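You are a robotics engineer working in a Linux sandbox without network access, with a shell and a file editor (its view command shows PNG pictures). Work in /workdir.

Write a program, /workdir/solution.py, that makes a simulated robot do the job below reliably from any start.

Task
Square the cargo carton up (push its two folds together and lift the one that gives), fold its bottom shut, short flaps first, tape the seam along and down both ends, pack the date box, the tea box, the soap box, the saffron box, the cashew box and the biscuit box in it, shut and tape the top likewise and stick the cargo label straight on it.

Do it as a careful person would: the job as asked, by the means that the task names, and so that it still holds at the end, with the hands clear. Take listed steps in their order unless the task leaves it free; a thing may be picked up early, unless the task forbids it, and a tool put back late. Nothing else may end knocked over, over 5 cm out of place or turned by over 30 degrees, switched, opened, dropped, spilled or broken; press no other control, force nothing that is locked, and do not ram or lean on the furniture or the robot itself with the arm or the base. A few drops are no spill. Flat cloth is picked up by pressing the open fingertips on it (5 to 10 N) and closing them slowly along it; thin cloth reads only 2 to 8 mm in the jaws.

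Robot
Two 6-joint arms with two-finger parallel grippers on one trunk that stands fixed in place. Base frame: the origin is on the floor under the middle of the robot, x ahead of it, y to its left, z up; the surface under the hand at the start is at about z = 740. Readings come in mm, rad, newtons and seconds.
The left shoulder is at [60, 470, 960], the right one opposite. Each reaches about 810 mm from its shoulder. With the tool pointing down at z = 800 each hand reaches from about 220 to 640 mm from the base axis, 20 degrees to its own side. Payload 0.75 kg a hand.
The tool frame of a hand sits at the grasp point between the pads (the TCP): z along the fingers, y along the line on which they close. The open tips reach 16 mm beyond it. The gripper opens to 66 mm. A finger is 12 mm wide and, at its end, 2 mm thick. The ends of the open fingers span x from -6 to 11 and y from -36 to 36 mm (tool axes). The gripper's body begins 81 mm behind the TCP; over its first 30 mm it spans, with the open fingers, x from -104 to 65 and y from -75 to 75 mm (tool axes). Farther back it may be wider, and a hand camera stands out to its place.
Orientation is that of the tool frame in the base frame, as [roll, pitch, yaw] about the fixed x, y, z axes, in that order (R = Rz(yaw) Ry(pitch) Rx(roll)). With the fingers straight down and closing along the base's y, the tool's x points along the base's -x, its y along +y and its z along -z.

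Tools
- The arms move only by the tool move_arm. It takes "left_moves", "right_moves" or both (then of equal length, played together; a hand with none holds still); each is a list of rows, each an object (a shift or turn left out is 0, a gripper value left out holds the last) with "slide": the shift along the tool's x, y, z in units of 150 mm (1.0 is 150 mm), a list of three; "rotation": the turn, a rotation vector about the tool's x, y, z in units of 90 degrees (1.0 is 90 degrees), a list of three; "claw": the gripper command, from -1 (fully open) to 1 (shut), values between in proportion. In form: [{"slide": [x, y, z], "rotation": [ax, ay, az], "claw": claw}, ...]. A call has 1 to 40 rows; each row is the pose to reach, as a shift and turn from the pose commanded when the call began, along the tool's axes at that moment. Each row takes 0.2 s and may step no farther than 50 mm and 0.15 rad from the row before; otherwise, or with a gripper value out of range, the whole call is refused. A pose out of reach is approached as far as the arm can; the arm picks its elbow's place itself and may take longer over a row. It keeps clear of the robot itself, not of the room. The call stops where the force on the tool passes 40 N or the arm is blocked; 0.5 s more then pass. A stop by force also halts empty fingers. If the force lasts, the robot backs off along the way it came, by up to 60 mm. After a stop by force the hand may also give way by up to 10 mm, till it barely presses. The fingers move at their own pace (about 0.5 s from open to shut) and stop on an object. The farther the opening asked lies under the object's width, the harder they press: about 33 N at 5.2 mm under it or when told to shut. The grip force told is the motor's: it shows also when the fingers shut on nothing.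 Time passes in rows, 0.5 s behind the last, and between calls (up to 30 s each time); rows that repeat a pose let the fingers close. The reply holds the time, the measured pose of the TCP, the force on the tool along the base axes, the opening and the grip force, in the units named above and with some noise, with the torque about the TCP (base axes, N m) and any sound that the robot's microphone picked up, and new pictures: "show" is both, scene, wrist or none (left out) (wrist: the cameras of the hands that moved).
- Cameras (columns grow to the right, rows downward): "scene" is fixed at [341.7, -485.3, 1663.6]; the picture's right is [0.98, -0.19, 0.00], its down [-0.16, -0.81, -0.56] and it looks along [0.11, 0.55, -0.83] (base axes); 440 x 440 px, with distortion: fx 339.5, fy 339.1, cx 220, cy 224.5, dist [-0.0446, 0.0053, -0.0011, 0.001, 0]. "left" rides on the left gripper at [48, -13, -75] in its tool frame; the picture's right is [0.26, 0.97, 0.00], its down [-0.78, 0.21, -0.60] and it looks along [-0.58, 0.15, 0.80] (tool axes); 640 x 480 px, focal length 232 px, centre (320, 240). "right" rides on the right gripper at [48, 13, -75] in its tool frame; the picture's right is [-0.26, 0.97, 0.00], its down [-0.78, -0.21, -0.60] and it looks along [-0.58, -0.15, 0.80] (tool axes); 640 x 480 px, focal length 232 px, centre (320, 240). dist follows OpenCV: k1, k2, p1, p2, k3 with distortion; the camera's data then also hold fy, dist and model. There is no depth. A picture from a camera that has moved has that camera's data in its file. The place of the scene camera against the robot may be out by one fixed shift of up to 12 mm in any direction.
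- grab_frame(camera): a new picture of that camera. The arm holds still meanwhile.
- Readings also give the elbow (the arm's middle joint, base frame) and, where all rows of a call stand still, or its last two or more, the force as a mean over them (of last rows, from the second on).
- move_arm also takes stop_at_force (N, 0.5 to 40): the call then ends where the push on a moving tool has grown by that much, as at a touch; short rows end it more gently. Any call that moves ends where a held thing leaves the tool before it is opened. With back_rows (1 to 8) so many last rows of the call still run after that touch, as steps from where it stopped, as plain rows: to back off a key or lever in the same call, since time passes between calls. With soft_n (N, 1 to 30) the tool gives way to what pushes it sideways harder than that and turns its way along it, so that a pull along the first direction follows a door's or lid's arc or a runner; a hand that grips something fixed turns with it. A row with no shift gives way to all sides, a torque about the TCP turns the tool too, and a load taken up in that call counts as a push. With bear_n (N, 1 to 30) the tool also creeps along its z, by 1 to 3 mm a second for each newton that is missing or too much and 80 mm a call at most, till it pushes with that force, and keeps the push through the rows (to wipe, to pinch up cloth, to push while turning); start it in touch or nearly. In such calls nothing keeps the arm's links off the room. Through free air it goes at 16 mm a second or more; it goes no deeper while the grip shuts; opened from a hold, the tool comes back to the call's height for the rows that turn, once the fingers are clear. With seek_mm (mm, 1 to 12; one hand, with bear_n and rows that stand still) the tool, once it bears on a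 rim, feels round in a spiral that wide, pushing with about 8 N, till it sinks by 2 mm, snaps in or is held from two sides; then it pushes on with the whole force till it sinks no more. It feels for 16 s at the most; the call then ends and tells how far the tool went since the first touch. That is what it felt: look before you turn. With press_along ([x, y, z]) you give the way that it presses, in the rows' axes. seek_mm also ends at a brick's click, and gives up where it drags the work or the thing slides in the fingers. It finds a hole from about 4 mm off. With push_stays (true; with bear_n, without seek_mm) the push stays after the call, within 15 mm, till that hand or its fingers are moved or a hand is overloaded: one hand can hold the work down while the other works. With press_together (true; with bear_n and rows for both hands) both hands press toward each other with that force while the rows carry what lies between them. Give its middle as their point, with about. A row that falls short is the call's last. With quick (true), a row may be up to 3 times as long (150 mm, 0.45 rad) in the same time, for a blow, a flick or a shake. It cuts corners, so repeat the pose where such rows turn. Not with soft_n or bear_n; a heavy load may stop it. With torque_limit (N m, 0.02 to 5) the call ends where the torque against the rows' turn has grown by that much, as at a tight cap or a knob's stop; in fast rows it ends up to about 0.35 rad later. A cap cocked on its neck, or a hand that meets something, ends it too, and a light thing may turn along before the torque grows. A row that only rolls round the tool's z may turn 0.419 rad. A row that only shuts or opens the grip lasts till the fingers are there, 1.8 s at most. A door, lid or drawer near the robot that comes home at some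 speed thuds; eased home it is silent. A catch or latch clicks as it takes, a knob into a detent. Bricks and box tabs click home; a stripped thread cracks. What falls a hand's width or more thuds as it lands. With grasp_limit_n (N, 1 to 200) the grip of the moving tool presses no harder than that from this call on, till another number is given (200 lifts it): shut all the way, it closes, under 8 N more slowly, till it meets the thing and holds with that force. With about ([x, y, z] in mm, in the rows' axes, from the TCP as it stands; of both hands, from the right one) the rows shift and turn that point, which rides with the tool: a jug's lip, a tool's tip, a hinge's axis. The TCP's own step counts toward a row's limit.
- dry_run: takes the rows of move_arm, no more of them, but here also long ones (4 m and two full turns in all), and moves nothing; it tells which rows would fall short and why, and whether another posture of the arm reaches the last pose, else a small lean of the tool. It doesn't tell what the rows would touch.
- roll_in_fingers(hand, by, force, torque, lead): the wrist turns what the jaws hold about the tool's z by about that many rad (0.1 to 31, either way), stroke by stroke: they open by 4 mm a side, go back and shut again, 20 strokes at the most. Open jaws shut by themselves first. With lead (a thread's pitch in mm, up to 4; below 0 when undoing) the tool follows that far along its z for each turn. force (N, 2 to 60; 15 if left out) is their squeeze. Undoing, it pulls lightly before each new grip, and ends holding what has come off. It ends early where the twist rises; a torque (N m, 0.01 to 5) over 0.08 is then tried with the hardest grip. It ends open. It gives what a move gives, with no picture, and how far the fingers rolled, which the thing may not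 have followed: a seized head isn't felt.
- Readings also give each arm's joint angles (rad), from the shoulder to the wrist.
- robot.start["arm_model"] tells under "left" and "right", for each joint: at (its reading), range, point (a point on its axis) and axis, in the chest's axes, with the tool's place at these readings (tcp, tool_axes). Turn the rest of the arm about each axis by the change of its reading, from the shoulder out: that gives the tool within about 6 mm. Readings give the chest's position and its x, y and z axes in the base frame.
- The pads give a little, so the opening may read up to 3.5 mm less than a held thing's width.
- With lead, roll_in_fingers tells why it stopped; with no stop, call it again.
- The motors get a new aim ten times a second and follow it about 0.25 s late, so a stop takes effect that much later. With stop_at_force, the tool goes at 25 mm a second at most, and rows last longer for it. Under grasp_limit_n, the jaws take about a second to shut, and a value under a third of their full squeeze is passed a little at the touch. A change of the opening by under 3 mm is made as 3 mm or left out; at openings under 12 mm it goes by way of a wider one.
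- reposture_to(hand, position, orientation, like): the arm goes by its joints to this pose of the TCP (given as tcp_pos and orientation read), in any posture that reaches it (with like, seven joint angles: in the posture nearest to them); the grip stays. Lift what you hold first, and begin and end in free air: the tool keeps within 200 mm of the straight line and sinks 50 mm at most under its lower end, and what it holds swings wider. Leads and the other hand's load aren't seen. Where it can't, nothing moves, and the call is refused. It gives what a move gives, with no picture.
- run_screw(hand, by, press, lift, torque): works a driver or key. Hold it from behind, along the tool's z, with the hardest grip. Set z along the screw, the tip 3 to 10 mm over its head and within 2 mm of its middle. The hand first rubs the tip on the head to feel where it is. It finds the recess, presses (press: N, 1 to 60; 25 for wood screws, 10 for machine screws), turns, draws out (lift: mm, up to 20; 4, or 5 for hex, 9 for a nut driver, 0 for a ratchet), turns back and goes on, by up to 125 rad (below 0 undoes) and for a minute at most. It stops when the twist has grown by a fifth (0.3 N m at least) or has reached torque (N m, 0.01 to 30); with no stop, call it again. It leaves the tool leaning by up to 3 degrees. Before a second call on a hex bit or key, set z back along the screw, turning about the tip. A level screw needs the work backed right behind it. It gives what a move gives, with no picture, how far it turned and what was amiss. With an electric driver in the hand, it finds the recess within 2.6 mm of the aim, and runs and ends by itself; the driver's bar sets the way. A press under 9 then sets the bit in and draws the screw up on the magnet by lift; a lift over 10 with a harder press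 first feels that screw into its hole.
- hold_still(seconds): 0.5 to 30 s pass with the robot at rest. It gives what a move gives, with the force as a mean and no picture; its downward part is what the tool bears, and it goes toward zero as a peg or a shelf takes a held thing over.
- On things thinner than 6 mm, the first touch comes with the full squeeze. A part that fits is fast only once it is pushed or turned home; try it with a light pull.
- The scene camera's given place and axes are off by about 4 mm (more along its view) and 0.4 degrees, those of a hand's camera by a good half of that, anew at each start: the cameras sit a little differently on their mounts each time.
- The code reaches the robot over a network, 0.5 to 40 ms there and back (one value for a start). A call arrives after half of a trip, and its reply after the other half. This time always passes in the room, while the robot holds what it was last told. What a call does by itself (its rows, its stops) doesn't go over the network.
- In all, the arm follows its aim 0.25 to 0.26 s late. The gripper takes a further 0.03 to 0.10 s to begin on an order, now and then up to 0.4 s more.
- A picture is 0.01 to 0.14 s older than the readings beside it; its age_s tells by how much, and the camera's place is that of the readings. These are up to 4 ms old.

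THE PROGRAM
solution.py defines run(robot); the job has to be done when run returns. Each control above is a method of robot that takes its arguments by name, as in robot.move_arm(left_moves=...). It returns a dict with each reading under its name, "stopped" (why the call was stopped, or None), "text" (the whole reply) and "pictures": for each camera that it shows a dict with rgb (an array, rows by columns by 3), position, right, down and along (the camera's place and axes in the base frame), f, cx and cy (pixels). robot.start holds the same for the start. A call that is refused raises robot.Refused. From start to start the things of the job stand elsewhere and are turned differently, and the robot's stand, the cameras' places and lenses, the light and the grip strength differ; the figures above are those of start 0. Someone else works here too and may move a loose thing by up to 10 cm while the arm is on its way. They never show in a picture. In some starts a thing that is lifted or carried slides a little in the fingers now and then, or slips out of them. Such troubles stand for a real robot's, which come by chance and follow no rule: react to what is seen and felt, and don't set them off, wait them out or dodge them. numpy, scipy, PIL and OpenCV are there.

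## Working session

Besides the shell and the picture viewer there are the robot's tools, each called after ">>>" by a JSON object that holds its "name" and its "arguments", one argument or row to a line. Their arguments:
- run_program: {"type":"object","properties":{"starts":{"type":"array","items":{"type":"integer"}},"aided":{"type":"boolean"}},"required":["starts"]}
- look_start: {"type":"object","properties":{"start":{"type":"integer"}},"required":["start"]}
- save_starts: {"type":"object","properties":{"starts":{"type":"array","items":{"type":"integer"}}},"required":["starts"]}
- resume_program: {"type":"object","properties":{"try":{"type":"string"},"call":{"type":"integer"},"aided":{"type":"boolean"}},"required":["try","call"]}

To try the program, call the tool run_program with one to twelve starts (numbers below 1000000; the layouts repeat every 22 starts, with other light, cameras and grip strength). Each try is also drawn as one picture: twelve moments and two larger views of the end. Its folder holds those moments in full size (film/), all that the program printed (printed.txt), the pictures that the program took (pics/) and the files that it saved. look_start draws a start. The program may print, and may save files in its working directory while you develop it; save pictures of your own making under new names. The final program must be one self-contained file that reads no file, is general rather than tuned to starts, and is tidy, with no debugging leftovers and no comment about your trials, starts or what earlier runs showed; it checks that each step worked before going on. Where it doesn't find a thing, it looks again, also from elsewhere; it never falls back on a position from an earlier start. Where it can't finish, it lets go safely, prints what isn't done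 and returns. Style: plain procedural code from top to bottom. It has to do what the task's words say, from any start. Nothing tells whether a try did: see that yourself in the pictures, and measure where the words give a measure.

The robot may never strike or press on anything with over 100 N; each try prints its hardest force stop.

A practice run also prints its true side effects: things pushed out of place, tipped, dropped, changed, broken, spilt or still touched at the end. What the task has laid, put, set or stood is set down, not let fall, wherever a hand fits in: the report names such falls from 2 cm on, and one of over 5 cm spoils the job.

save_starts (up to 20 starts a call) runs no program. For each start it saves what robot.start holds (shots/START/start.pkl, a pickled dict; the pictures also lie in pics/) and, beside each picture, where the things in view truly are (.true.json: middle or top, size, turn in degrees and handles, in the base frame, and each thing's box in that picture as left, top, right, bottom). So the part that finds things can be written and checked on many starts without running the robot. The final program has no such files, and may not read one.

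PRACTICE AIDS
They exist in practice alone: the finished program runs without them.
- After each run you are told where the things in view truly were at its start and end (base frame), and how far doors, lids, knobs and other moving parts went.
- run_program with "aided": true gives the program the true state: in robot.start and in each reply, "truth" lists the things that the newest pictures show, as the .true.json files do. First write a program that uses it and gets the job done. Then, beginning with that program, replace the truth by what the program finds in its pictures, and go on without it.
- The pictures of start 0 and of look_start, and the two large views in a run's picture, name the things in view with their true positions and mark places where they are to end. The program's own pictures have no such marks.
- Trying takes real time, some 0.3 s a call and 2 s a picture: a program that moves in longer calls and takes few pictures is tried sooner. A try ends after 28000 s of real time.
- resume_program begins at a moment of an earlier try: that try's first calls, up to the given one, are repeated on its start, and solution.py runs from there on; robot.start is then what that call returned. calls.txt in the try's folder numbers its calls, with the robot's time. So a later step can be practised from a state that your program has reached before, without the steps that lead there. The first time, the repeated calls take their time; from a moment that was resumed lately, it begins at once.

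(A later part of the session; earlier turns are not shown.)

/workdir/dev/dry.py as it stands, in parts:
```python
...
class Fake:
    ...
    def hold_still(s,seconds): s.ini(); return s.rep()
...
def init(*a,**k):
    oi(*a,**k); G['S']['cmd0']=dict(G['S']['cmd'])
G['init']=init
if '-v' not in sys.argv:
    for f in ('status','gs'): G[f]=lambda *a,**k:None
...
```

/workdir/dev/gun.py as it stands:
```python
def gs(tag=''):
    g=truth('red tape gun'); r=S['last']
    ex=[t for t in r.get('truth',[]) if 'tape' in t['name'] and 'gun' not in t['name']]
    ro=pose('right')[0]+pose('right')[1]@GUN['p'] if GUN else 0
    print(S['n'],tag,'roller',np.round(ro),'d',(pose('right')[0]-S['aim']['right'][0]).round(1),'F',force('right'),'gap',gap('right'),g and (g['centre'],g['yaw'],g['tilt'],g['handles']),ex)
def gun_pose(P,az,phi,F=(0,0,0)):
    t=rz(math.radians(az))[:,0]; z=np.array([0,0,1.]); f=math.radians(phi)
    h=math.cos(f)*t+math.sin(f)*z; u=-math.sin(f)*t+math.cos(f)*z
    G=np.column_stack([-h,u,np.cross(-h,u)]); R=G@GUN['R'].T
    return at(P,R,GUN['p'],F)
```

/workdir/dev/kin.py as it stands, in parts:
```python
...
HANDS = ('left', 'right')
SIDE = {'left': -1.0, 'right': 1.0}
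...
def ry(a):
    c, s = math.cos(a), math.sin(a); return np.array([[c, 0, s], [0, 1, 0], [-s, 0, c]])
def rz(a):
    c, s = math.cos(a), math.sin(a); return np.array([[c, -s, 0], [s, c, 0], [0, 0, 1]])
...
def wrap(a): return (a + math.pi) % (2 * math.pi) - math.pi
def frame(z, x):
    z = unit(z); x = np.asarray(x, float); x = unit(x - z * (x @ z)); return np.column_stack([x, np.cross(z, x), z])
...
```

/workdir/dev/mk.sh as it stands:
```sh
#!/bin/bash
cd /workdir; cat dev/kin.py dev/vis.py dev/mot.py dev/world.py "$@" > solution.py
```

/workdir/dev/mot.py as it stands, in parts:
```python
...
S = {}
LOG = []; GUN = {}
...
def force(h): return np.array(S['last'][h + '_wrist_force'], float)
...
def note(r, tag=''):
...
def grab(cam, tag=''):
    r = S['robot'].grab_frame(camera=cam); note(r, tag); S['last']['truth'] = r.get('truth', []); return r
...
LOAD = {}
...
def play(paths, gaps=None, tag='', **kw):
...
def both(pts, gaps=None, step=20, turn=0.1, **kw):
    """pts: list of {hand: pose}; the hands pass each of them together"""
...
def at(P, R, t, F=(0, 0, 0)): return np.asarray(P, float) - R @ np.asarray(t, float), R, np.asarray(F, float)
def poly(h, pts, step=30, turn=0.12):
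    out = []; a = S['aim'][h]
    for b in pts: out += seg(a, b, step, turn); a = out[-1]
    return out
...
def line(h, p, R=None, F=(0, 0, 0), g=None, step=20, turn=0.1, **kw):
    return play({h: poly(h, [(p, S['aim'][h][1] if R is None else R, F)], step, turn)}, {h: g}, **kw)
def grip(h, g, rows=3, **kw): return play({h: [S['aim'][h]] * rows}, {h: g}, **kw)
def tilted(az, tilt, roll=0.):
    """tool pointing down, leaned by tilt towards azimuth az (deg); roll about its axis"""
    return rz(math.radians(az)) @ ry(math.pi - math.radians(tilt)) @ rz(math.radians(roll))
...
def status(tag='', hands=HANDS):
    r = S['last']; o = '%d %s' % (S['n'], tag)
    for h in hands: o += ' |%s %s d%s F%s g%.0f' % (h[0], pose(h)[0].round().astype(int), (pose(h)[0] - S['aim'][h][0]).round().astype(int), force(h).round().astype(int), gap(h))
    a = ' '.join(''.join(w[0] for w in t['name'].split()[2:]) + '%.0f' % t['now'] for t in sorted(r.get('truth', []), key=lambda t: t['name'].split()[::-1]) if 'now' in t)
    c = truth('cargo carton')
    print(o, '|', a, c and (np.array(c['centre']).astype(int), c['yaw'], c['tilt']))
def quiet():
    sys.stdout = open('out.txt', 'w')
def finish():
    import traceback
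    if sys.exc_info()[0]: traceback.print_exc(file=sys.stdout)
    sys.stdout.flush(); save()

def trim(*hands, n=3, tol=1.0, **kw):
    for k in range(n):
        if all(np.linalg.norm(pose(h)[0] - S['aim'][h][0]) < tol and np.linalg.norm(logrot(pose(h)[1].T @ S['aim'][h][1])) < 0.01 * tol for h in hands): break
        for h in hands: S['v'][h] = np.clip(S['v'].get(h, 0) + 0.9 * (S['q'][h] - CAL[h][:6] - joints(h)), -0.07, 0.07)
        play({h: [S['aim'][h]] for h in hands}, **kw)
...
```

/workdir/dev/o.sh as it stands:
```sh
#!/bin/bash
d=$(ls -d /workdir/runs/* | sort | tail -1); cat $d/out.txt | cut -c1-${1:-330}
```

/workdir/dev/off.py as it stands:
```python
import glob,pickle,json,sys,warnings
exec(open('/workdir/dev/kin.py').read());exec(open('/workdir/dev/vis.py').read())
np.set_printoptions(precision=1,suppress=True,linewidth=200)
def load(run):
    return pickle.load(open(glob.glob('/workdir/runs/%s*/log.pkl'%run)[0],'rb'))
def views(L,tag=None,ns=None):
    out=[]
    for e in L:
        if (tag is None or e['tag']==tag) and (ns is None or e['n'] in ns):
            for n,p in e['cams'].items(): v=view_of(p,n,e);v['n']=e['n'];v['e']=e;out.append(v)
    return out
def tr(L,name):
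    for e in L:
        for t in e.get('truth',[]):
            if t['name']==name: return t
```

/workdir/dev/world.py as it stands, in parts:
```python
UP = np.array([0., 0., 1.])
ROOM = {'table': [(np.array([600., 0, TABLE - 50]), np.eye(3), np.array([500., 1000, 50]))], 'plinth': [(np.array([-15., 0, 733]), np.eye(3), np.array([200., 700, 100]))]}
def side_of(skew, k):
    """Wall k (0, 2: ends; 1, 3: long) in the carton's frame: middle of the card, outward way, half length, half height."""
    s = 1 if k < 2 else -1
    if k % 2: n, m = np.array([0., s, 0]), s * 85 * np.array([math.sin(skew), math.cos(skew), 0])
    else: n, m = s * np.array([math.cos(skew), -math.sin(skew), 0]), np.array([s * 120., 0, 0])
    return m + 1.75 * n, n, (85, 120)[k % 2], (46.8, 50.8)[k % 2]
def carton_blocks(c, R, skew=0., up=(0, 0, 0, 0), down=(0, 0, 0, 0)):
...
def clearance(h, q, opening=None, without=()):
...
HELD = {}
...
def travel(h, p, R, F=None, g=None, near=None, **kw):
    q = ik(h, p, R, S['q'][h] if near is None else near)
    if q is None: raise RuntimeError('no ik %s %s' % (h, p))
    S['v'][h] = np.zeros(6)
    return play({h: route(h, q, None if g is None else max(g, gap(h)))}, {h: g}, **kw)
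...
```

```bash
cd /workdir
cat >> dev/world.py <<'E'
BOX = {}
def from_truth(R0, end='bottom'):
    T = {}
    for e in LOG[-6:] + [S['last']]: T.update({t['name'][13:]: t for t in e.get('truth', []) if t['name'].startswith('cargo carton')})
    a = math.radians(T['']['yaw']); th = [T[n]['now'] if 'back' not in n else 180 - T[n]['now'] for n in T if n.endswith('wall')][0]
    a += math.pi * round(wrap(math.atan2(R0[1, 0], R0[0, 0]) - a) / math.pi); B = rz(a); sk = math.radians(90 - th) * (1 if end == 'bottom' else -1)
    o = np.array(T['']['centre']); k = 1 if (o - BOX['c']) @ B[:, 1] > 0 else 3
    BOX.update(c=o - B @ side_of(sk, k)[0], R=B, sk=sk); ROOM['carton'] = carton_blocks(BOX['c'], B, sk, np.radians(BOX.get('up', [0, 0, 0, 0])))
    print('carton', BOX['c'], '%.1f %.1f' % (math.degrees(a), math.degrees(sk)))
def on_flap(k, phi, r, along=0., off=0.):
    m, n, w, hz = side_of(BOX['sk'], k); a = math.radians(phi); d = math.cos(a) * UP - math.sin(a) * n; o = math.sin(a) * UP + math.cos(a) * n
    return BOX['c'] + BOX['R'] @ (m + hz * UP + r * d + (1.75 + off) * o + along * np.array([k % 2, 1 - k % 2, 0])), BOX['R'] @ o
E
cat > dev/e18.py <<'E'
def run(robot):
    init(robot,('032',62)); quiet()
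    try:
        BOX.update(c=np.array([356,-18.5,876.]),up=[78,0,78,0]); from_truth(rz(1.57))
        both([{h:(S['aim'][h][0]+[0,-40*SIDE[h],90],S['aim'][h][1]) for h in HANDS}])
        travel('right',[400,-300,1050],tilted(20,20,0),g=0)
        def hold(c,B,out=0):
            R=B@frame([-0.42,0,-0.9],[1,0,0]); return at(c+B@[10,-86.75,112]-out*R[:,2],R,[2,0,0])
        c,B=BOX['c'],BOX['R']
        travel('left',*hold(c,B,55),g=36); trim('left',n=1); line('left',*hold(c,B)); grip('left',0,4)
        c2=np.array([410,40,876.]); B2=rz(math.radians(150))
        play({'left':poly('left',[hold(c+[10,20,25],B),hold(c2+[0,0,25],B2),hold(c2-[0,0,6],B2)],12)})
        grip('left',36,4); line('left',*hold(c2,B2,60),show='scene',tag='f'); BOX['c']=c2; from_truth(B2); status()
        B=BOX['R']; RR={'left':B@tilted(90,30,0),'right':B@tilted(-90,45,0)}; K={'left':3,'right':1}
        RR['left']=B@tilted(150,40,0)
        def fp(h,phi,F=0,off=0):
            P,o=on_flap(K[h],phi,70,-10,off); return at(P,RR[h],[-2,0,16],-F*o)
        for h in HANDS: travel(h,*fp(h,0,off=25),g=0)
        trim('left','right',n=2)
        for a,b in ((0,30),(40,60),(70,90)):
            both([{h:fp(h,phi,min(phi/3,8)) for h in HANDS} for phi in range(a,b+1,10)],step=5,show='scene',tag='f'); status(str(b)); print(clearance('left',S['q']['left'],without=['carton']))
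    finally: finish()
E
dev/mk.sh dev/e18.py; python - <<'E'
s=open('/workdir/dev/dry.py').read()
s=s.replace("if '-v' not in sys.argv:","""if 'from_truth' in G:
    oft=G['from_truth']; seen=[]
    def ft(R0,*a,**k):
        if not seen: seen.append(1); return oft(R0,*a,**k)
        G['BOX'].update(R=R0,sk=0.); G['ROOM']['carton']=G['carton_blocks'](G['BOX']['c'],R0,0.,np.radians(G['BOX'].get('up',[0,0,0,0])))
    G['from_truth']=ft
if '-v' not in sys.argv:""")
open('/workdir/dev/dry.py','w').write(s)
E
time python dev/dry.py 18 -v 2>&1 | cut -c1-250 | grep -v "|"
```

```text
carton [359.7 -17.4 876. ] 92.0 2.3
  dry 63 left 5 [ 43.  10.  78.  24.  74. 133.] min q4 62
  dry 63 right 5 [ 42.   8.  82.  14.  72. 131.] min q4 60
  dry 64 right 17 [ 30.  -9. 104.  -6.  62.   9.] min q4 62
  dry 65 left 26 [ 42.  39.  37.  23.  84. -42.] min q4 68
  dry 66 left 3 [ 44.  43.  41.  23.  77. -42.] min q4 77
  dry 67 left 4 [ 44.  43.  41.  23.  77. -42.] min q4 77
  dry 68 left 15 [43. 17. 86. -1. 52. 19.] min q4 52
  dry 69 left 4 [43. 17. 86. -1. 52. 19.] min q4 52
  dry 70 left 4 [44. 10. 83. -1. 61. 19.] min q4 54
  dry 71 left 10 [ 30.  11.  95.  34.  40. -42.] min q4 40
  dry 72 right 8 [ 52.   3. 109.  13.  22. -21.] min q4 22
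  dry 73 left 14 [ 41.  13.  95.  28.  36. -31.] min q4 36
  dry 73 right 14 [ 54.  15.  95.  10.  24. -17.] min q4 22
66.89208192690833
  dry 74 left 9 [ 43.  16.  96.  26.  31. -28.] min q4 31
  dry 74 right 9 [ 54.  21.  91.  10.  23. -17.] min q4 23
14.503860111546203
  dry 75 left 9 [ 43.  19.  99.  28.  26. -30.] min q4 26
  dry 75 right 9 [ 54.  26.  92.  12.  19. -19.] min q4 19
-5.884665480255357
real	0m1.104s
user	0m1.130s
sys	0m0.070s
```

```bash
cd /workdir; python - <<'E'
s=open('dev/e18.py').read()
a=s.index("        B=BOX['R']; RR="); b=s.index("    finally")
s=s[:a]+'''        B=BOX['R']
        def fp(h,phi,F=0,off=0):
            if h=='right':
                P,o=on_flap(1,phi,70,np.interp(phi,[40,90],[0,-40]),off); return at(P,B@tilted(-90,45,0),[-2,0,16],-F*o)
            P,o=on_flap(3,phi,np.interp(phi,[30,90],[66,53]),np.interp(phi,[40,90],[0,70]),off)
            return at(P,B@tilted(180,np.interp(phi,[30,90],[20,40]),0),[0,33,16],-F*o*np.interp(phi,[70,90],[1.2,2]))
        travel('right',*fp('right',0,off=25),g=0); p,R,F=fp('left',0,off=20); travel('left',p+[0,0,45],R,g=66); line('left',p,R)
        trim('left','right',n=2)
        for a,b in ((0,30),(40,60),(70,90)):
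            both([{h:fp(h,phi,min(phi/3,8)) for h in HANDS} for phi in range(a,b+1,10)],step=5,show='scene',tag='f'); status(str(b)); print(clearance('left',S['q']['left'],without=['carton']))
        line('right',S['aim']['right'][0]+[-20,-40,70],show='both',tag='f'); status()
'''+s[b:]
open('dev/e18.py','w').write(s)
E
dev/mk.sh dev/e18.py; python dev/dry.py 18 -v 2>&1 | cut -c1-250 | grep -v "|" | tail -16; python -c "
exec(open('/workdir/dev/off.py').read()); exec(open('/workdir/dev/mot.py').read()); print(tilted(180,20,0))"
```

```text
  dry 68 left 15 [43. 17. 86. -1. 52. 19.] min q4 52
  dry 69 left 4 [43. 17. 86. -1. 52. 19.] min q4 52
  dry 70 left 4 [44. 10. 83. -1. 61. 19.] min q4 54
  dry 71 right 8 [ 54.   3. 109.  11.  22. -18.] min q4 22
  dry 72 left 2 [43. 20. 66.  1. 73. 17.] min q4 67
  dry 73 left 3 [43. 20. 75.  0. 65. 18.] min q4 65
  dry 74 left 15 [52. 24. 70. -0. 66. 25.] min q4 65
  dry 74 right 15 [ 55.  14.  96.   8.  23. -14.] min q4 22
13.431581062296843
  dry 75 left 11 [ 57.  16.  92. -11.  46.  37.] min q4 46
  dry 75 right 11 [ 54.  21.  91.  11.  23. -18.] min q4 23
-8.697652044642844
  dry 76 left 12 [ 61.  10. 113. -35.  31.  65.] min q4 31
  dry 76 right 12 [ 51.  27.  91.  18.  20. -28.] min q4 20
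57.425063346649935
  dry 77 right 5 [ 49.  13.  95.  16.  27. -25.] min q4 21
[[ 0.9 -0.  -0.3]
 [-0.  -1.   0. ]
 [-0.3  0.  -0.9]]
```

```bash
cd /workdir; sed -i 's/np.interp(phi,\[40,90\],\[0,-40\])/np.interp(phi,[25,75],[0,-35])/; s/np.interp(phi,\[40,90\],\[0,70\])/np.interp(phi,[25,75],[0,70])/' dev/e18.py; dev/mk.sh dev/e18.py; python dev/dry.py 18 -v 2>&1 | cut -c1-250 | grep -v "|" | tail -10 | grep -v dry
```

```text
19.44636950985179
8.523396950119334
52.69891257748009
```

>>> {"name": "resume_program", "arguments": {
  "try": "032_start18",
  "call": 62,
  "aided": true
}}

```text
start 18: the program ran to its end; ended at 177 s after 18 calls; force stops 0; side effects: parcel back bottom is still touched; picture: runs/033_start18/film.png
truly, at the start (base frame, mm): cargo carton middle [383.0, 102.0, 742.0], turned -86.0 degrees; date box middle [331.0, 334.0, 758.0], turned 96.0 degrees; cargo carton inside top [339.0, 99.0, 828.0], turned -86.0 degrees; tea box middle [611.0, 442.0, 760.0], turned 66.0 degrees; soap box middle [308.0, 450.0, 755.0], turned -153.0 degrees; saffron box middle [509.0, 342.0, 751.0], turned -74.0 degrees; cashew box middle [619.0, 307.0, 759.0], turned 99.0 degrees; biscuit box middle [452.0, 475.0, 757.0], turned -20.0 degrees; cargo label middle [292.0, -286.0, 815.0], turned -101.0 degrees; cargo carton back bottom flap middle [300.0, -74.0, 752.0], turned to 0.0 degrees (shut 90.0, open 0.0); cargo carton back wall middle [394.0, -68.0, 752.0], turned to 178.0 degrees (shut 90.0, open 0.0); cargo carton front bottom flap middle [289.0, 96.0, 742.0], turned to 0.0 degrees (shut 90.0, open 0.0); cargo carton left bottom flap middle [291.0, 131.0, 749.0], turned to 0.0 degrees (shut 90.0, open 0.0); cargo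 carton left wall middle [381.0, 137.0, 749.0], turned to 2.0 degrees (shut 90.0, open 0.0); cargo carton back top flap middle [488.0, -62.0, 752.0], turned to 0.0 degrees (shut 90.0, open 0.0); cargo carton front top flap middle [477.0, 108.0, 742.0], turned to 0.0 degrees (shut 90.0, open 0.0)
truly, at the end (base frame, mm): cargo carton middle [395.0, -12.0, 876.0], turned -17.0 degrees; date box middle [331.0, 334.0, 758.0], turned 96.0 degrees; cargo carton inside top [421.0, 71.0, 921.0], turned -17.0 degrees; tea box middle [611.0, 442.0, 760.0], turned 66.0 degrees; soap box middle [308.0, 450.0, 755.0], turned -153.0 degrees; saffron box middle [509.0, 342.0, 751.0], turned -74.0 degrees; cashew box middle [619.0, 307.0, 759.0], turned 99.0 degrees; biscuit box middle [452.0, 475.0, 757.0], turned -20.0 degrees; cargo label middle [290.0, -285.0, 815.0], turned -99.0 degrees; cargo carton back bottom flap middle [451.0, 151.0, 970.0], turned to 1.9 degrees (shut 90.0, open 0.0); cargo carton front bottom flap middle [396.0, -11.0, 970.0], turned to 1.5 degrees (shut 90.0, open 0.0); cargo carton left bottom flap middle [347.0, 92.0, 932.0], turned to 78.0 degrees (shut 90.0, open 0.0); cargo carton back wall middle [452.0, 152.0, 877.0], turned to 92.0 degrees (shut 90.0, open 0.0); cargo carton right bottom flap middle [500.0, 48.0, 932.0], turned to 78.3 degrees (shut 90.0, open 0.0); cargo carton left wall middle [307.0, 106.0, 877.0], turned to 88.0 degrees (shut 90.0, open 0.0); cargo carton right wall middle [540.0, 34.0, 877.0], turned to 88.0 degrees (shut 90.0, open 0.0)
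truly, parts that move: cargo carton back bottom flap turns from 90 (shut) to 0 (open) degrees: 0 at the start, -1.5 to 12.6 on the way, 1.9 at the end; cargo carton back wall turns from 90 (shut) to 0 (open) degrees: 178 at the start, 90.1 to 178 on the way, 92 at the end; cargo carton front bottom flap turns from 90 (shut) to 0 (open) degrees: 0 at the start, -1.5 to 12.5 on the way, 1.5 at the end; cargo carton left bottom flap turns from 90 (shut) to 0 (open) degrees: 0 at the start, 0 to 143.3 on the way, 78 at the end; cargo carton left wall turns from 90 (shut) to 0 (open) degrees: 2 at the start, 2 to 89.9 on the way, 88 at the end; cargo carton back top flap turns from 90 (shut) to 0 (open) degrees: 0 at the start, 0 to 0 on the way, 0 at the end; cargo carton front top flap turns from 90 (shut) to 0 (open) degrees: 0 at the start, 0 to 0 on the way, 0 at the end; cargo carton right bottom flap turns from 90 (shut) to 0 (open) degrees: 40.8 at the start, 40.8 to 142.8 on the way, 78.3 at the end
```

```bash
cd /workdir; dev/o.sh 400; python dev/mont.py - 4 0.6 all
```

```text
carton [359.7 -17.4 876. ] 92.0 2.3
carton [408.6  39.5 876. ] -211.0 2.3
71  |l [ 422  135 1027] d[ -2   3 -17] F[ 0 -1 -2] g36 |r [ 398 -299 1047] d[-2  1 -3] F[1 1 0] g0 | bbf0 fbf-1 lbf78 rbf78 bw92 lw88 rw88 (array([361, -33, 876]), -31.0, 90)
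77 30 |l [ 440   90 1001] d[28 27  1] F[ 8 16 10] g66 |r [368 -23 983] d[ -7  -6 -15] F[-13 -20   4] g0 | bbf13 fbf12 lbf78 rbf78 bw90 lw90 rw90 (array([375, -19, 876]), -33.0, 90)
15.325220039280026
78 f !! stopped in row 7 (left hand): the arm was blocked (hand on something outside); the commanded pose is now the measured one []
78 60 |l [ 444  113 1002] d[0 0 0] F[-2  7 -1] g66 |r [382 -19 967] d[0 0 0] F[ 0 -1  0] g0 | bbf9 fbf6 lbf78 rbf78 bw90 lw90 rw90 (array([395, -10, 876]), -25.0, 90)
37.03700657920086
79 f !! stopped in row 19 (left hand): the arm was blocked (hand on something outside); the commanded pose is now the measured one []
79 90 |l [424 129 984] d[0 0 0] F[-1  5 -1] g66 |r [411 -31 945] d[0 0 0] F[ 0 -1  0] g0 | bbf6 fbf2 lbf78 rbf78 bw91 lw89 rw89 (array([396,  -8, 876]), -18.0, 90)
77.31776021510078
80  |l [423 128 984] d[-1 -1  0] F[-2  3 -1] g66 |r [ 388  -66 1013] d[-3  4 -2] F[3 4 1] g0 | bbf2 fbf2 lbf78 rbf78 bw92 lw88 rw88 (array([395, -12, 876]), -17.0, 90)
/workdir/runs/033_start18 6 (1536, 576)
```

View /workdir/v.png

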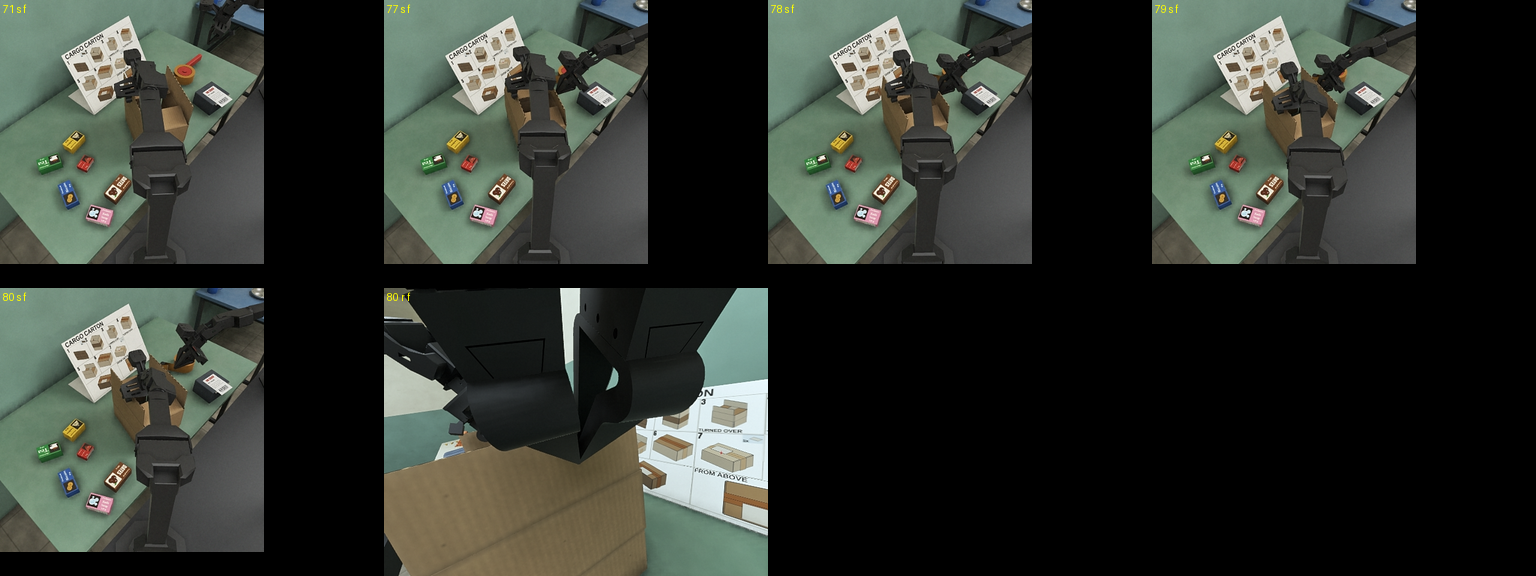

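```bash
cd /workdir
cat > dev/e19.py <<'E'
def run(robot):
    init(robot,('032',61)); quiet()
    try:
        BOX.update(c=np.array([356,-18.5,876.]),up=[78,0,78,0]); from_truth(rz(1.57))
        K={'left':0,'right':2}
        def fp(h,phi,F=0,off=0):
            P,o=on_flap(K[h],phi,70,0,off); return at(P,BOX['R']@tilted(180-90*K[h],np.interp(phi,[40,140],[25,17]),180),[4,0,16],-F*o)
        def ang():
            r=grab('scene'); return [(t['name'][13:],t['now']) for t in r['truth'] if 'bottom' in t['name'] and 't b' in t['name'] and 'front' not in t['name']]
        def wait(s):
            r=S['last']=robot.hold_still(seconds=s); note(r,'wait')
        for hold in (30,0,0):
            if hold: wait(hold)
            print('held',ang(),force('left'),force('right'))
            both([{h:fp(h,phi,0,4) for h in HANDS} for phi in (130,110,90,70,55)],step=45,turn=0.14)
            for s in (0,0,0.5,3,10):
                if s: wait(s)
                print(s,S['last']['clock'],ang())
            both([{h:fp(h,phi,6) for h in HANDS} for phi in (70,90,110,130,145)],step=10)
    finally: finish()
E
dev/mk.sh dev/e19.py
```

```text
(no output)
```

>>> {"name": "resume_program", "arguments": {
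  "try": "032_start18",
  "call": 61,
  "aided": true
}}

```text
start 18: the program ran to its end; ended at 227 s after 34 calls; force stops 0; side effects: parcel left bottom is still touched; parcel right bottom is still touched; picture: runs/034_start18/film.png
truly, at the start (base frame, mm): cargo carton middle [383.0, 102.0, 742.0], turned -86.0 degrees; date box middle [331.0, 334.0, 758.0], turned 96.0 degrees; cargo carton inside top [339.0, 99.0, 828.0], turned -86.0 degrees; tea box middle [611.0, 442.0, 760.0], turned 66.0 degrees; soap box middle [308.0, 450.0, 755.0], turned -153.0 degrees; saffron box middle [509.0, 342.0, 751.0], turned -74.0 degrees; cashew box middle [619.0, 307.0, 759.0], turned 99.0 degrees; biscuit box middle [452.0, 475.0, 757.0], turned -20.0 degrees; cargo label middle [292.0, -286.0, 815.0], turned -101.0 degrees; cargo carton back bottom flap middle [300.0, -74.0, 752.0], turned to 0.0 degrees (shut 90.0, open 0.0); cargo carton back wall middle [394.0, -68.0, 752.0], turned to 178.0 degrees (shut 90.0, open 0.0); cargo carton front bottom flap middle [289.0, 96.0, 742.0], turned to 0.0 degrees (shut 90.0, open 0.0); cargo carton left bottom flap middle [291.0, 131.0, 749.0], turned to 0.0 degrees (shut 90.0, open 0.0); cargo carton left wall middle [381.0, 137.0, 749.0], turned to 2.0 degrees (shut 90.0, open 0.0); cargo carton back top flap middle [488.0, -62.0, 752.0], turned to 0.0 degrees (shut 90.0, open 0.0); cargo carton front top flap middle [477.0, 108.0, 742.0], turned to 0.0 degrees (shut 90.0, open 0.0)
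truly, at the end (base frame, mm): cargo carton middle [275.0, -18.0, 876.0], turned -88.0 degrees; date box middle [331.0, 334.0, 758.0], turned 96.0 degrees; cargo carton inside top [362.0, -14.0, 921.0], turned -88.0 degrees; tea box middle [611.0, 442.0, 760.0], turned 66.0 degrees; soap box middle [308.0, 450.0, 755.0], turned -153.0 degrees; saffron box middle [509.0, 342.0, 751.0], turned -74.0 degrees; cashew box middle [619.0, 307.0, 759.0], turned 99.0 degrees; biscuit box middle [452.0, 475.0, 757.0], turned -20.0 degrees; cargo label middle [290.0, -285.0, 815.0], turned -99.0 degrees; cargo carton left bottom flap middle [357.0, 79.0, 889.0], turned to 142.9 degrees (shut 90.0, open 0.0); cargo carton right bottom flap middle [367.0, -113.0, 889.0], turned to 142.8 degrees (shut 90.0, open 0.0); cargo carton left wall middle [357.0, 105.0, 876.0], turned to 87.9 degrees (shut 90.0, open 0.0); cargo carton right wall middle [367.0, -139.0, 876.0], turned to 87.9 degrees (shut 90.0, open 0.0); cargo carton right top flap middle [367.0, -139.0, 787.0], turned to -0.0 degrees (shut 90.0, open 0.0); cargo carton back wall middle [449.0, -16.0, 876.0], turned to 92.1 degrees (shut 90.0, open 0.0); cargo carton back bottom flap middle [450.0, -16.0, 970.0], turned to -1.5 degrees (shut 90.0, open 0.0)
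truly, parts that move: cargo carton back bottom flap turns from 90 (shut) to 0 (open) degrees: 0 at the start, -1.5 to 0 on the way, -1.5 at the end; cargo carton back wall turns from 90 (shut) to 0 (open) degrees: 178 at the start, 92.1 to 178 on the way, 92.1 at the end; cargo carton front bottom flap turns from 90 (shut) to 0 (open) degrees: 0 at the start, -1.5 to 0 on the way, -1.4 at the end; cargo carton left bottom flap turns from 90 (shut) to 0 (open) degrees: 0 at the start, 0 to 143.3 on the way, 142.9 at the end; cargo carton left wall turns from 90 (shut) to 0 (open) degrees: 2 at the start, 2 to 87.9 on the way, 87.9 at the end; cargo carton back top flap turns from 90 (shut) to 0 (open) degrees: 0 at the start, 0 to 0 on the way, 0 at the end; cargo carton front top flap turns from 90 (shut) to 0 (open) degrees: 0 at the start, 0 to 0 on the way, 0 at the end; cargo carton right bottom flap turns from 90 (shut) to 0 (open) degrees: 40.8 at the start, 40.8 to 142.8 on the way, 142.8 at the end
```

```bash
cd /workdir; dev/o.sh 200
```

```text
carton [361.7 -17.4 876. ] 92.0 2.3
held [('left bottom flap', 143.2), ('right bottom flap', 142.6)] [ 1.1 -8.   6.4] [1.4 7.3 8.9]
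0 166.9 [('right bottom flap', 96.0), ('left bottom flap', 95.0)]
0 166.9 [('right bottom flap', 96.0), ('left bottom flap', 95.0)]
0.5 168.0 [('right bottom flap', 96.0), ('left bottom flap', 95.0)]
3 171.5 [('right bottom flap', 96.0), ('left bottom flap', 95.0)]
10 182.1 [('right bottom flap', 96.0), ('left bottom flap', 95.0)]
held [('left bottom flap', 142.5), ('right bottom flap', 142.6)] [ 1.9 -8.5  8.3] [3.8 8.2 8.7]
0 187.6 [('right bottom flap', 86.9), ('left bottom flap', 87.2)]
0 187.6 [('right bottom flap', 86.9), ('left bottom flap', 87.2)]
0.5 188.7 [('right bottom flap', 86.9), ('left bottom flap', 87.2)]
3 192.3 [('right bottom flap', 86.9), ('left bottom flap', 87.2)]
10 202.9 [('right bottom flap', 86.9), ('left bottom flap', 87.2)]
held [('left bottom flap', 142.7), ('right bottom flap', 142.6)] [ 1.  -8.9  7.9] [ 1.5  8.6 10. ]
0 208.3 [('right bottom flap', 86.9), ('left bottom flap', 87.2)]
0 208.3 [('right bottom flap', 86.9), ('left bottom flap', 87.2)]
0.5 209.4 [('right bottom flap', 86.9), ('left bottom flap', 87.2)]
3 213.0 [('right bottom flap', 86.9), ('left bottom flap', 87.2)]
10 223.6 [('right bottom flap', 86.9), ('left bottom flap', 87.2)]
```

```bash
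cd /workdir; cat > dev/e19.py <<'E'
def run(robot):
    init(robot,('031',52)); quiet()
    try:
        BOX.update(c=np.array([356,-18.5,876.]),up=[42,0,42,0]); from_truth(rz(1.57))
        K={'left':0,'right':2}
        def fp(h,phi,F=0,off=0):
            P,o=on_flap(K[h],phi,70,0,off); return at(P,BOX['R']@tilted(180-90*K[h],np.interp(phi,[40,140],[25,17]),180),[4,0,16],-F*o)
        def ang():
            r=grab('scene'); return [t['now'] for t in r['truth'] if 'bottom' in t['name'] and 't b' in t['name'] and 'front' not in t['name']]+[t['now'] for t in r['truth'] if 'back' in t['name'] and 'top' not in t['name']]
        def wait(s):
            r=S['last']=robot.hold_still(seconds=s); note(r,'wait')
        for h in HANDS: travel(h,*fp(h,42,off=25),g=0)
        trim('left','right',n=2); back=35
        for top,hold,step in ((78,0,45),(78,0,4),(78,30,45),(78,0,45),(110,0,45),(110,0,4),(110,30,45),(110,0,45),(143,0,45),(143,0,4),(143,10,4),(143,30,4),(143,0,4),(100,0,45)):
            both([{h:fp(h,phi,6) for h in HANDS} for phi in np.linspace(back+10,top,5)],step=10)
            if hold: wait(hold)
            a=ang(); back=top*0.4
            both([{h:fp(h,phi,0,4) for h in HANDS} for phi in np.linspace(top,back,4)[1:]],step=step,turn=0.14)
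            print(top,hold,step,a,ang())
    finally: finish()
E
dev/mk.sh dev/e19.py
```

```text
(no output)
```

>>> {"name": "resume_program", "arguments": {
  "try": "031_start18",
  "call": 52,
  "aided": true
}}

```text
start 18: the program ran to its end; ended at 313 s after 64 calls; force stops 0; side effects: none; picture: runs/035_start18/film.png
truly, at the start (base frame, mm): cargo carton middle [383.0, 102.0, 742.0], turned -86.0 degrees; date box middle [331.0, 334.0, 758.0], turned 96.0 degrees; cargo carton inside top [339.0, 99.0, 828.0], turned -86.0 degrees; tea box middle [611.0, 442.0, 760.0], turned 66.0 degrees; soap box middle [308.0, 450.0, 755.0], turned -153.0 degrees; saffron box middle [509.0, 342.0, 751.0], turned -74.0 degrees; cashew box middle [619.0, 307.0, 759.0], turned 99.0 degrees; biscuit box middle [452.0, 475.0, 757.0], turned -20.0 degrees; cargo label middle [292.0, -286.0, 815.0], turned -101.0 degrees; cargo carton back bottom flap middle [300.0, -74.0, 752.0], turned to 0.0 degrees (shut 90.0, open 0.0); cargo carton back wall middle [394.0, -68.0, 752.0], turned to 178.0 degrees (shut 90.0, open 0.0); cargo carton front bottom flap middle [289.0, 96.0, 742.0], turned to 0.0 degrees (shut 90.0, open 0.0); cargo carton left bottom flap middle [291.0, 131.0, 749.0], turned to 0.0 degrees (shut 90.0, open 0.0); cargo carton left wall middle [381.0, 137.0, 749.0], turned to 2.0 degrees (shut 90.0, open 0.0); cargo carton back top flap middle [488.0, -62.0, 752.0], turned to 0.0 degrees (shut 90.0, open 0.0); cargo carton front top flap middle [477.0, 108.0, 742.0], turned to 0.0 degrees (shut 90.0, open 0.0)
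truly, at the end (base frame, mm): cargo carton middle [276.0, -20.0, 876.0], turned -87.0 degrees; date box middle [331.0, 334.0, 758.0], turned 96.0 degrees; cargo carton inside top [363.0, -15.0, 921.0], turned -87.0 degrees; tea box middle [611.0, 442.0, 760.0], turned 66.0 degrees; soap box middle [308.0, 450.0, 755.0], turned -153.0 degrees; saffron box middle [509.0, 342.0, 751.0], turned -74.0 degrees; cashew box middle [619.0, 307.0, 759.0], turned 99.0 degrees; biscuit box middle [452.0, 475.0, 757.0], turned -20.0 degrees; cargo label middle [290.0, -285.0, 815.0], turned -99.0 degrees; cargo carton right bottom flap middle [369.0, -97.0, 921.0], turned to 93.0 degrees (shut 90.0, open 0.0); cargo carton left bottom flap middle [357.0, 60.0, 921.0], turned to 92.3 degrees (shut 90.0, open 0.0); cargo carton right wall middle [370.0, -140.0, 876.0], turned to 87.7 degrees (shut 90.0, open 0.0); cargo carton front bottom flap middle [276.0, -20.0, 970.0], turned to -0.5 degrees (shut 90.0, open 0.0); cargo carton left wall middle [356.0, 103.0, 876.0], turned to 87.7 degrees (shut 90.0, open 0.0); cargo carton back bottom flap middle [451.0, -17.0, 970.0], turned to -1.4 degrees (shut 90.0, open 0.0); cargo carton back wall middle [450.0, -17.0, 876.0], turned to 92.3 degrees (shut 90.0, open 0.0)
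truly, parts that move: cargo carton back bottom flap turns from 90 (shut) to 0 (open) degrees: 0 at the start, -1.5 to 0 on the way, -1.4 at the end; cargo carton back wall turns from 90 (shut) to 0 (open) degrees: 178 at the start, 92 to 178 on the way, 92.3 at the end; cargo carton front bottom flap turns from 90 (shut) to 0 (open) degrees: 0 at the start, -1.5 to 1.8 on the way, -0.5 at the end; cargo carton left bottom flap turns from 90 (shut) to 0 (open) degrees: 0 at the start, 0 to 142.9 on the way, 92.3 at the end; cargo carton left wall turns from 90 (shut) to 0 (open) degrees: 2 at the start, 2 to 88 on the way, 87.7 at the end; cargo carton back top flap turns from 90 (shut) to 0 (open) degrees: 0 at the start, 0 to 0 on the way, 0 at the end; cargo carton front top flap turns from 90 (shut) to 0 (open) degrees: 0 at the start, 0 to 0 on the way, 0 at the end; cargo carton right bottom flap turns from 90 (shut) to 0 (open) degrees: 40.8 at the start, 40.8 to 143.1 on the way, 93 at the end
```

```bash
cd /workdir; dev/o.sh 200
```

```text
carton [355.7 -18.6 876. ] 92.0 3.1
78 0 45 [82.3, 82.4, -1.5, 92.4] [43.0, 43.7, -1.5, 92.5]
78 0 4 [82.0, 81.9, -1.5, 92.4] [44.9, 45.2, -1.5, 92.7]
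78 30 45 [83.1, 83.0, -1.5, 92.4] [48.7, 48.8, -1.5, 92.4]
78 0 45 [83.5, 83.1, -1.5, 92.3] [48.8, 48.7, -1.5, 92.6]
110 0 45 [114.5, 81.5, 92.0, -1.5] [48.8, 58.6, -1.5, 92.2]
110 0 4 [114.8, 112.7, 92.3, -1.5] [59.4, 62.7, -1.5, 92.3]
110 30 45 [117.7, 116.8, 92.2, -1.4] [70.9, 70.3, -1.4, 92.3]
110 0 45 [115.4, 113.3, 92.2, -1.4] [70.9, 70.3, -1.4, 92.3]
143 0 45 [142.7, 142.8, 92.2] [79.0, 77.9, -1.4, 92.3]
143 0 4 [143.0, 142.9, 92.3] [82.0, 81.4, -1.4, 92.1]
143 10 4 [142.9, 143.0, 92.1] [86.9, 86.9, -1.4, 92.1]
143 30 4 [142.9, 143.1, 92.0] [87.1, 86.9, -1.4, 92.2]
143 0 4 [142.9, 143.1, 92.3] [87.0, 87.1, -1.4, 92.2]
100 0 45 [106.5, 105.7, 92.3, -1.4] [93.0, 92.3, -1.4, 92.3]
```

```bash
cd /workdir
sed -i "s/('032',62)/('035',116)/; s/up=\[78,0,78,0\]/up=[90,0,90,0]/" dev/e18.py; dev/mk.sh dev/e18.py; tail -2 runs/035*/calls.txt
```

```text
115 313.1 s move_arm
116 313.2 s grab_frame
```

>>> {"name": "resume_program", "arguments": {
  "try": "035_start18",
  "call": 116,
  "aided": true
}}

```text
start 18: the program ran to its end; ended at 353 s after 18 calls; force stops 0; side effects: parcel back bottom is still touched; parcel front bottom is still touched; picture: runs/036_start18/film.png
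truly, at the start (base frame, mm): cargo carton middle [383.0, 102.0, 742.0], turned -86.0 degrees; date box middle [331.0, 334.0, 758.0], turned 96.0 degrees; cargo carton inside top [339.0, 99.0, 828.0], turned -86.0 degrees; tea box middle [611.0, 442.0, 760.0], turned 66.0 degrees; soap box middle [308.0, 450.0, 755.0], turned -153.0 degrees; saffron box middle [509.0, 342.0, 751.0], turned -74.0 degrees; cashew box middle [619.0, 307.0, 759.0], turned 99.0 degrees; biscuit box middle [452.0, 475.0, 757.0], turned -20.0 degrees; cargo label middle [292.0, -286.0, 815.0], turned -101.0 degrees; cargo carton back bottom flap middle [300.0, -74.0, 752.0], turned to 0.0 degrees (shut 90.0, open 0.0); cargo carton back wall middle [394.0, -68.0, 752.0], turned to 178.0 degrees (shut 90.0, open 0.0); cargo carton front bottom flap middle [289.0, 96.0, 742.0], turned to 0.0 degrees (shut 90.0, open 0.0); cargo carton left bottom flap middle [291.0, 131.0, 749.0], turned to 0.0 degrees (shut 90.0, open 0.0); cargo carton left wall middle [381.0, 137.0, 749.0], turned to 2.0 degrees (shut 90.0, open 0.0); cargo carton back top flap middle [488.0, -62.0, 752.0], turned to 0.0 degrees (shut 90.0, open 0.0); cargo carton front top flap middle [477.0, 108.0, 742.0], turned to 0.0 degrees (shut 90.0, open 0.0)
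truly, at the end (base frame, mm): cargo carton middle [365.0, -43.0, 876.0], turned -23.0 degrees; date box middle [331.0, 334.0, 758.0], turned 96.0 degrees; cargo carton inside top [398.0, 37.0, 921.0], turned -23.0 degrees; tea box middle [611.0, 442.0, 760.0], turned 66.0 degrees; soap box middle [308.0, 450.0, 755.0], turned -153.0 degrees; saffron box middle [509.0, 342.0, 751.0], turned -74.0 degrees; cashew box middle [619.0, 307.0, 759.0], turned 99.0 degrees; biscuit box middle [452.0, 475.0, 757.0], turned -20.0 degrees; cargo label middle [290.0, -285.0, 815.0], turned -99.0 degrees; cargo carton left bottom flap middle [323.0, 71.0, 923.0], turned to 90.0 degrees (shut 90.0, open 0.0); cargo carton back bottom flap middle [409.0, 80.0, 929.0], turned to 87.8 degrees (shut 90.0, open 0.0); cargo carton front bottom flap middle [381.0, -3.0, 927.0], turned to 90.3 degrees (shut 90.0, open 0.0); cargo carton back wall middle [426.0, 120.0, 876.0], turned to 87.9 degrees (shut 90.0, open 0.0); cargo carton right bottom flap middle [467.0, 7.0, 923.0], turned to 90.0 degrees (shut 90.0, open 0.0); cargo carton left wall middle [283.0, 86.0, 876.0], turned to 92.1 degrees (shut 90.0, open 0.0); cargo carton right wall middle [508.0, -8.0, 876.0], turned to 92.1 degrees (shut 90.0, open 0.0)
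truly, parts that move: cargo carton back bottom flap turns from 90 (shut) to 0 (open) degrees: 0 at the start, -1.5 to 87.8 on the way, 87.8 at the end; cargo carton back wall turns from 90 (shut) to 0 (open) degrees: 178 at the start, 87.9 to 178 on the way, 87.9 at the end; cargo carton front bottom flap turns from 90 (shut) to 0 (open) degrees: 0 at the start, -1.5 to 90.3 on the way, 90.3 at the end; cargo carton left bottom flap turns from 90 (shut) to 0 (open) degrees: 0 at the start, 0 to 142.9 on the way, 90 at the end; cargo carton left wall turns from 90 (shut) to 0 (open) degrees: 2 at the start, 2 to 92.1 on the way, 92.1 at the end; cargo carton back top flap turns from 90 (shut) to 0 (open) degrees: 0 at the start, 0 to 0 on the way, 0 at the end; cargo carton front top flap turns from 90 (shut) to 0 (open) degrees: 0 at the start, 0 to 0 on the way, 0 at the end; cargo carton right bottom flap turns from 90 (shut) to 0 (open) degrees: 40.8 at the start, 40.8 to 143.1 on the way, 90 at the end
```

```bash
cd /workdir; dev/o.sh 400; python dev/up.py - 5 all 410,40,930 500
```

```text
carton [362.7 -18.9 876. ] 93.0 2.3
carton [413.3  40.4 876. ] -210.0 2.3
125  |l [ 424  136 1029] d[  0   4 -14] F[ 0  0 -2] g36 |r [ 399 -299 1047] d[-1  1 -3] F[1 2 0] g0 | bbf0 fbf-0 lbf87 rbf87 bw92 lw88 rw88 (array([367, -33, 876]), -30.0, 90)
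route left short by 0 [30. 30.]
131 30 |l [ 420   68 1001] d[4 4 1] F[5 4 4] g66 |r [376 -17 989] d[-5  0 -9] F[-6 -9  2] g0 | bbf30 fbf31 lbf87 rbf87 bw91 lw89 rw89 (array([369, -29, 876]), -31.0, 90)
15.325220039280126
132 60 |l [397  94 971] d[29 25 -1] F[13  6  8] g66 |r [388   7 966] d[-24  11  -7] F[-11  -9  10] g0 | bbf42 fbf67 lbf89 rbf88 bw90 lw90 rw90 (array([371, -24, 876]), -28.0, 90)
3.71206351488496
133 90 |l [363  92 946] d[15 13  6] F[ 8 -2 17] g66 |r [420   6 947] d[-6  6  8] F[-1 -2 15] g0 | bbf87 fbf90 lbf90 rbf90 bw88 lw92 rw92 (array([372, -37, 876]), -22.0, 90)
46.24043465389252
134  |l [356  87 946] d[9 7 5] F[ 6 -2 17] g66 |r [402 -35 997] d[ -4   6 -11] F[4 3 0] g0 | bbf88 fbf90 lbf90 rbf90 bw88 lw92 rw92 (array([365, -43, 876]), -23.0, 90)
/workdir/runs/036_start18 6 (1500, 480)
```

View /workdir/v.png

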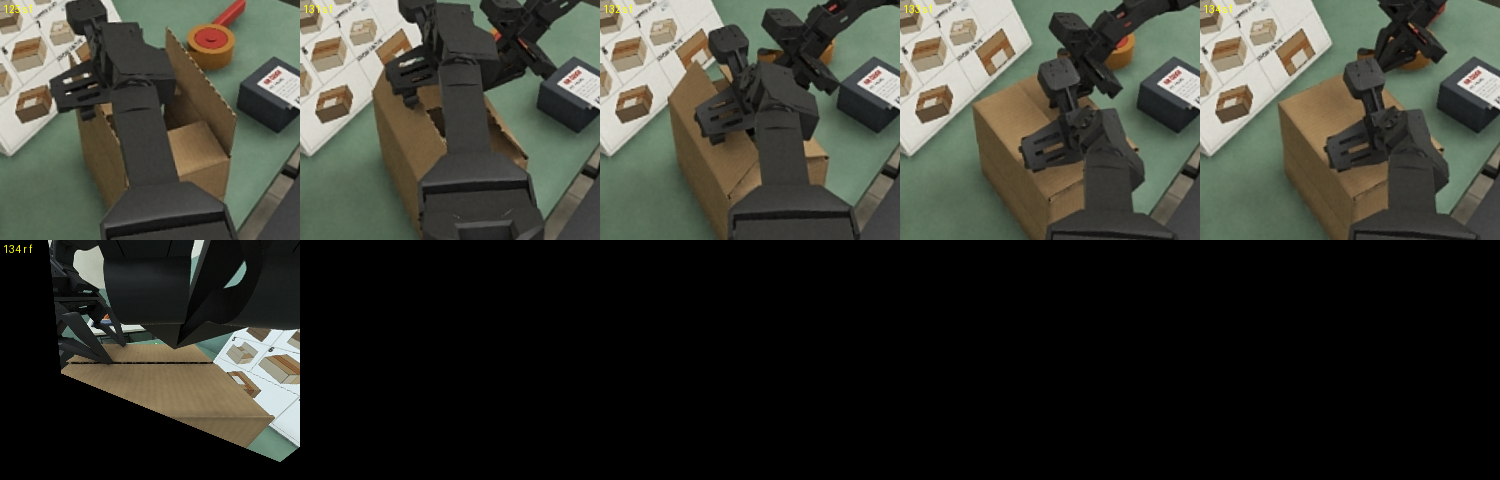

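```bash
cd /workdir; grep -l "44" dev/e[5-9].py; cat dev/e6.py; cat dev/e7.py | head -30
```

```text
dev/e6.py
dev/e9.py
def gs(tag=''):
    g=truth('red tape gun'); r=S['last']
    print(S['n'],tag,'tcp',pose('right')[0].round(),'d',(pose('right')[0]-S['aim']['right'][0]).round(1),'F',force('right'),'M',r['right_moment'],'gap',gap('right'),r['right_finger_force'],g and (g['centre'],g['yaw'],g['tilt'],g['size'],g['handles']))
def run(robot):
    init(robot)
    try:
        H=np.array([533,-483,769.]); G=rz(math.radians(88))
        swing('left',[300,400,1000],tilted(0,0))
        b=30
        R=G@tilted(0,b,0); print(R)
        p=H+G@[35,0,-2]
        swing('right',p-R[:,2]*90,R); grip('right',44,show='wrist');gs()
        line('right',p-R[:,2]*40); trim('right'); gs()
        line('right',p,step=10); trim('right',show='wrist'); gs()
        grip('right',0,4,show='both',tag='g'); gs()
        line('right',p+[0,0,20],step=5,show='wrist',tag='g');gs()
        line('right',p+[0,0,60],step=10,show='both',tag='g');gs()
        line('right',p+[0,0,160],step=10,show='both',tag='g');gs()
        grip('right',0,20,show='both',tag='g'); gs()
    finally: finish()
def run(robot):
    init(robot,('015',16))
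    try:
        p,R=pose('right')
        G=rz(math.radians(88.5))@ry(math.radians(6)); H=np.array([537-5,-484,917.])
        GUN['R']=R.T@G; GUN['p']=R.T@(H+G@[230.4,-35,0]-p); LOAD['right']=(R.T@(H+G@[110,5,0]-p),4.0)
        az=150; t=rz(math.radians(az))[:,0]; P0=np.array([470,-110,753.5+12])
        line('right',p+[0,0,80]); 
        swing('right',*gun_pose(P0+[0,0,120],az,70)[:2]); gs()
        look('left',[520,200,880],P0+[0,0,120]); gs()
        line('right',*gun_pose(P0+[0,0,30],az,70)); trim('right'); gs()
        look('left',[500,90,860],P0+[0,0,20]); gs()
        grab('right','look');grab('scene','look')
    finally: finish()
```

```bash
cd /workdir; cat > dev/e20.py <<'E'
def run(robot):
    init(robot,('036',134)); quiet()
    try:
        BOX.update(c=np.array([395.5,38.5,876.]),up=[90,90,90,90]); from_truth(rz(2.7))
        H=np.array([533,-483,769.]); G=rz(math.radians(88)); R=G@tilted(0,30,0); p=H+G@[35,0,-2]
        travel('right',p-R[:,2]*90,R,g=44); line('right',p-R[:,2]*40); trim('right'); line('right',p,step=10); trim('right')
        grip('right',0,4)
        GUN.update(p=np.array([-160.4,-37.6,107.6]),R=ry(math.radians(-36))@np.diag([-1.,1,-1])); print(GUN['R'].round(2).tolist())
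        GUN['R']=np.array([[-0.809,0,-0.588],[0,1,0],[0.588,0,-0.809]]); LOAD['right']=(np.array([-63.,3,37]),4.)
        line('right',p+[0,0,20],step=5); line('right',p+[0,0,180],step=12,show='both',tag='g'); gs()
        HELD['right']=np.array([np.r_[GUN['p']+GUN['R']@(np.array(x[:3])-[230.4,-35,0]),x[3]] for x in ((230,-35,0,28),(200,-10,0,35),(125,26,0,60),(40,0,0,20),(-50,0,0,20))])
        c,B=BOX['c'],BOX['R']; az=math.degrees(math.atan2(B[1,0],B[0,0]))
        travel('right',*gun_pose(c+B@[-123.5-12-25,0,20],az,85)); trim('right',n=2,show='both',tag='g'); gs(); status()
        grab('left','g')
    finally: finish()
E
cat > dev/mk.sh <<'E'
#!/bin/bash
cd /workdir; cat dev/kin.py dev/vis.py dev/mot.py dev/world.py dev/gun.py "$@" > solution.py
E
dev/mk.sh dev/e20.py; python dev/dry.py 18 -v 2>&1 | cut -c1-250 | grep -v "|" | tail -16
```

```text
carton [396.  38. 876.] 157.0 -2.1
  dry 135 right 16 [ -13.   36.   84.   28.   68. -116.] min q4 28
  dry 136 right 3 [ -10.   40.   87.   31.   61. -117.] min q4 61
  dry 137 right 5 [  -8.   44.   87.   33.   56. -119.] min q4 56
  dry 138 right 4 [  -8.   44.   87.   33.   56. -119.] min q4 56
[[-0.81, 0.0, 0.59], [0.0, 1.0, 0.0], [-0.59, 0.0, -0.81]]
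  dry 139 right 4 [  -8.   41.   87.   32.   58. -117.] min q4 57
  dry 140 right 14 [  -8.   26.   79.   28.   78. -104.] min q4 59
140  roller [ 580. -255.  942.] d [1.3 1.5 5.7] F [3.6 3.3 0. ] gap 0.0 None []
  dry 141 right 29 [ 36.  37.  43.  27.  49. 137.] min q4 49
  dry 142 right 1 [ 36.  38.  44.  27.  50. 137.] min q4 50
  dry 143 right 1 [ 36.  38.  44.  27.  50. 137.] min q4 50
143  roller [544. -25. 896.] d [0.  0.  0.1] F [3.6 3.3 0. ] gap 0.0 None []
```

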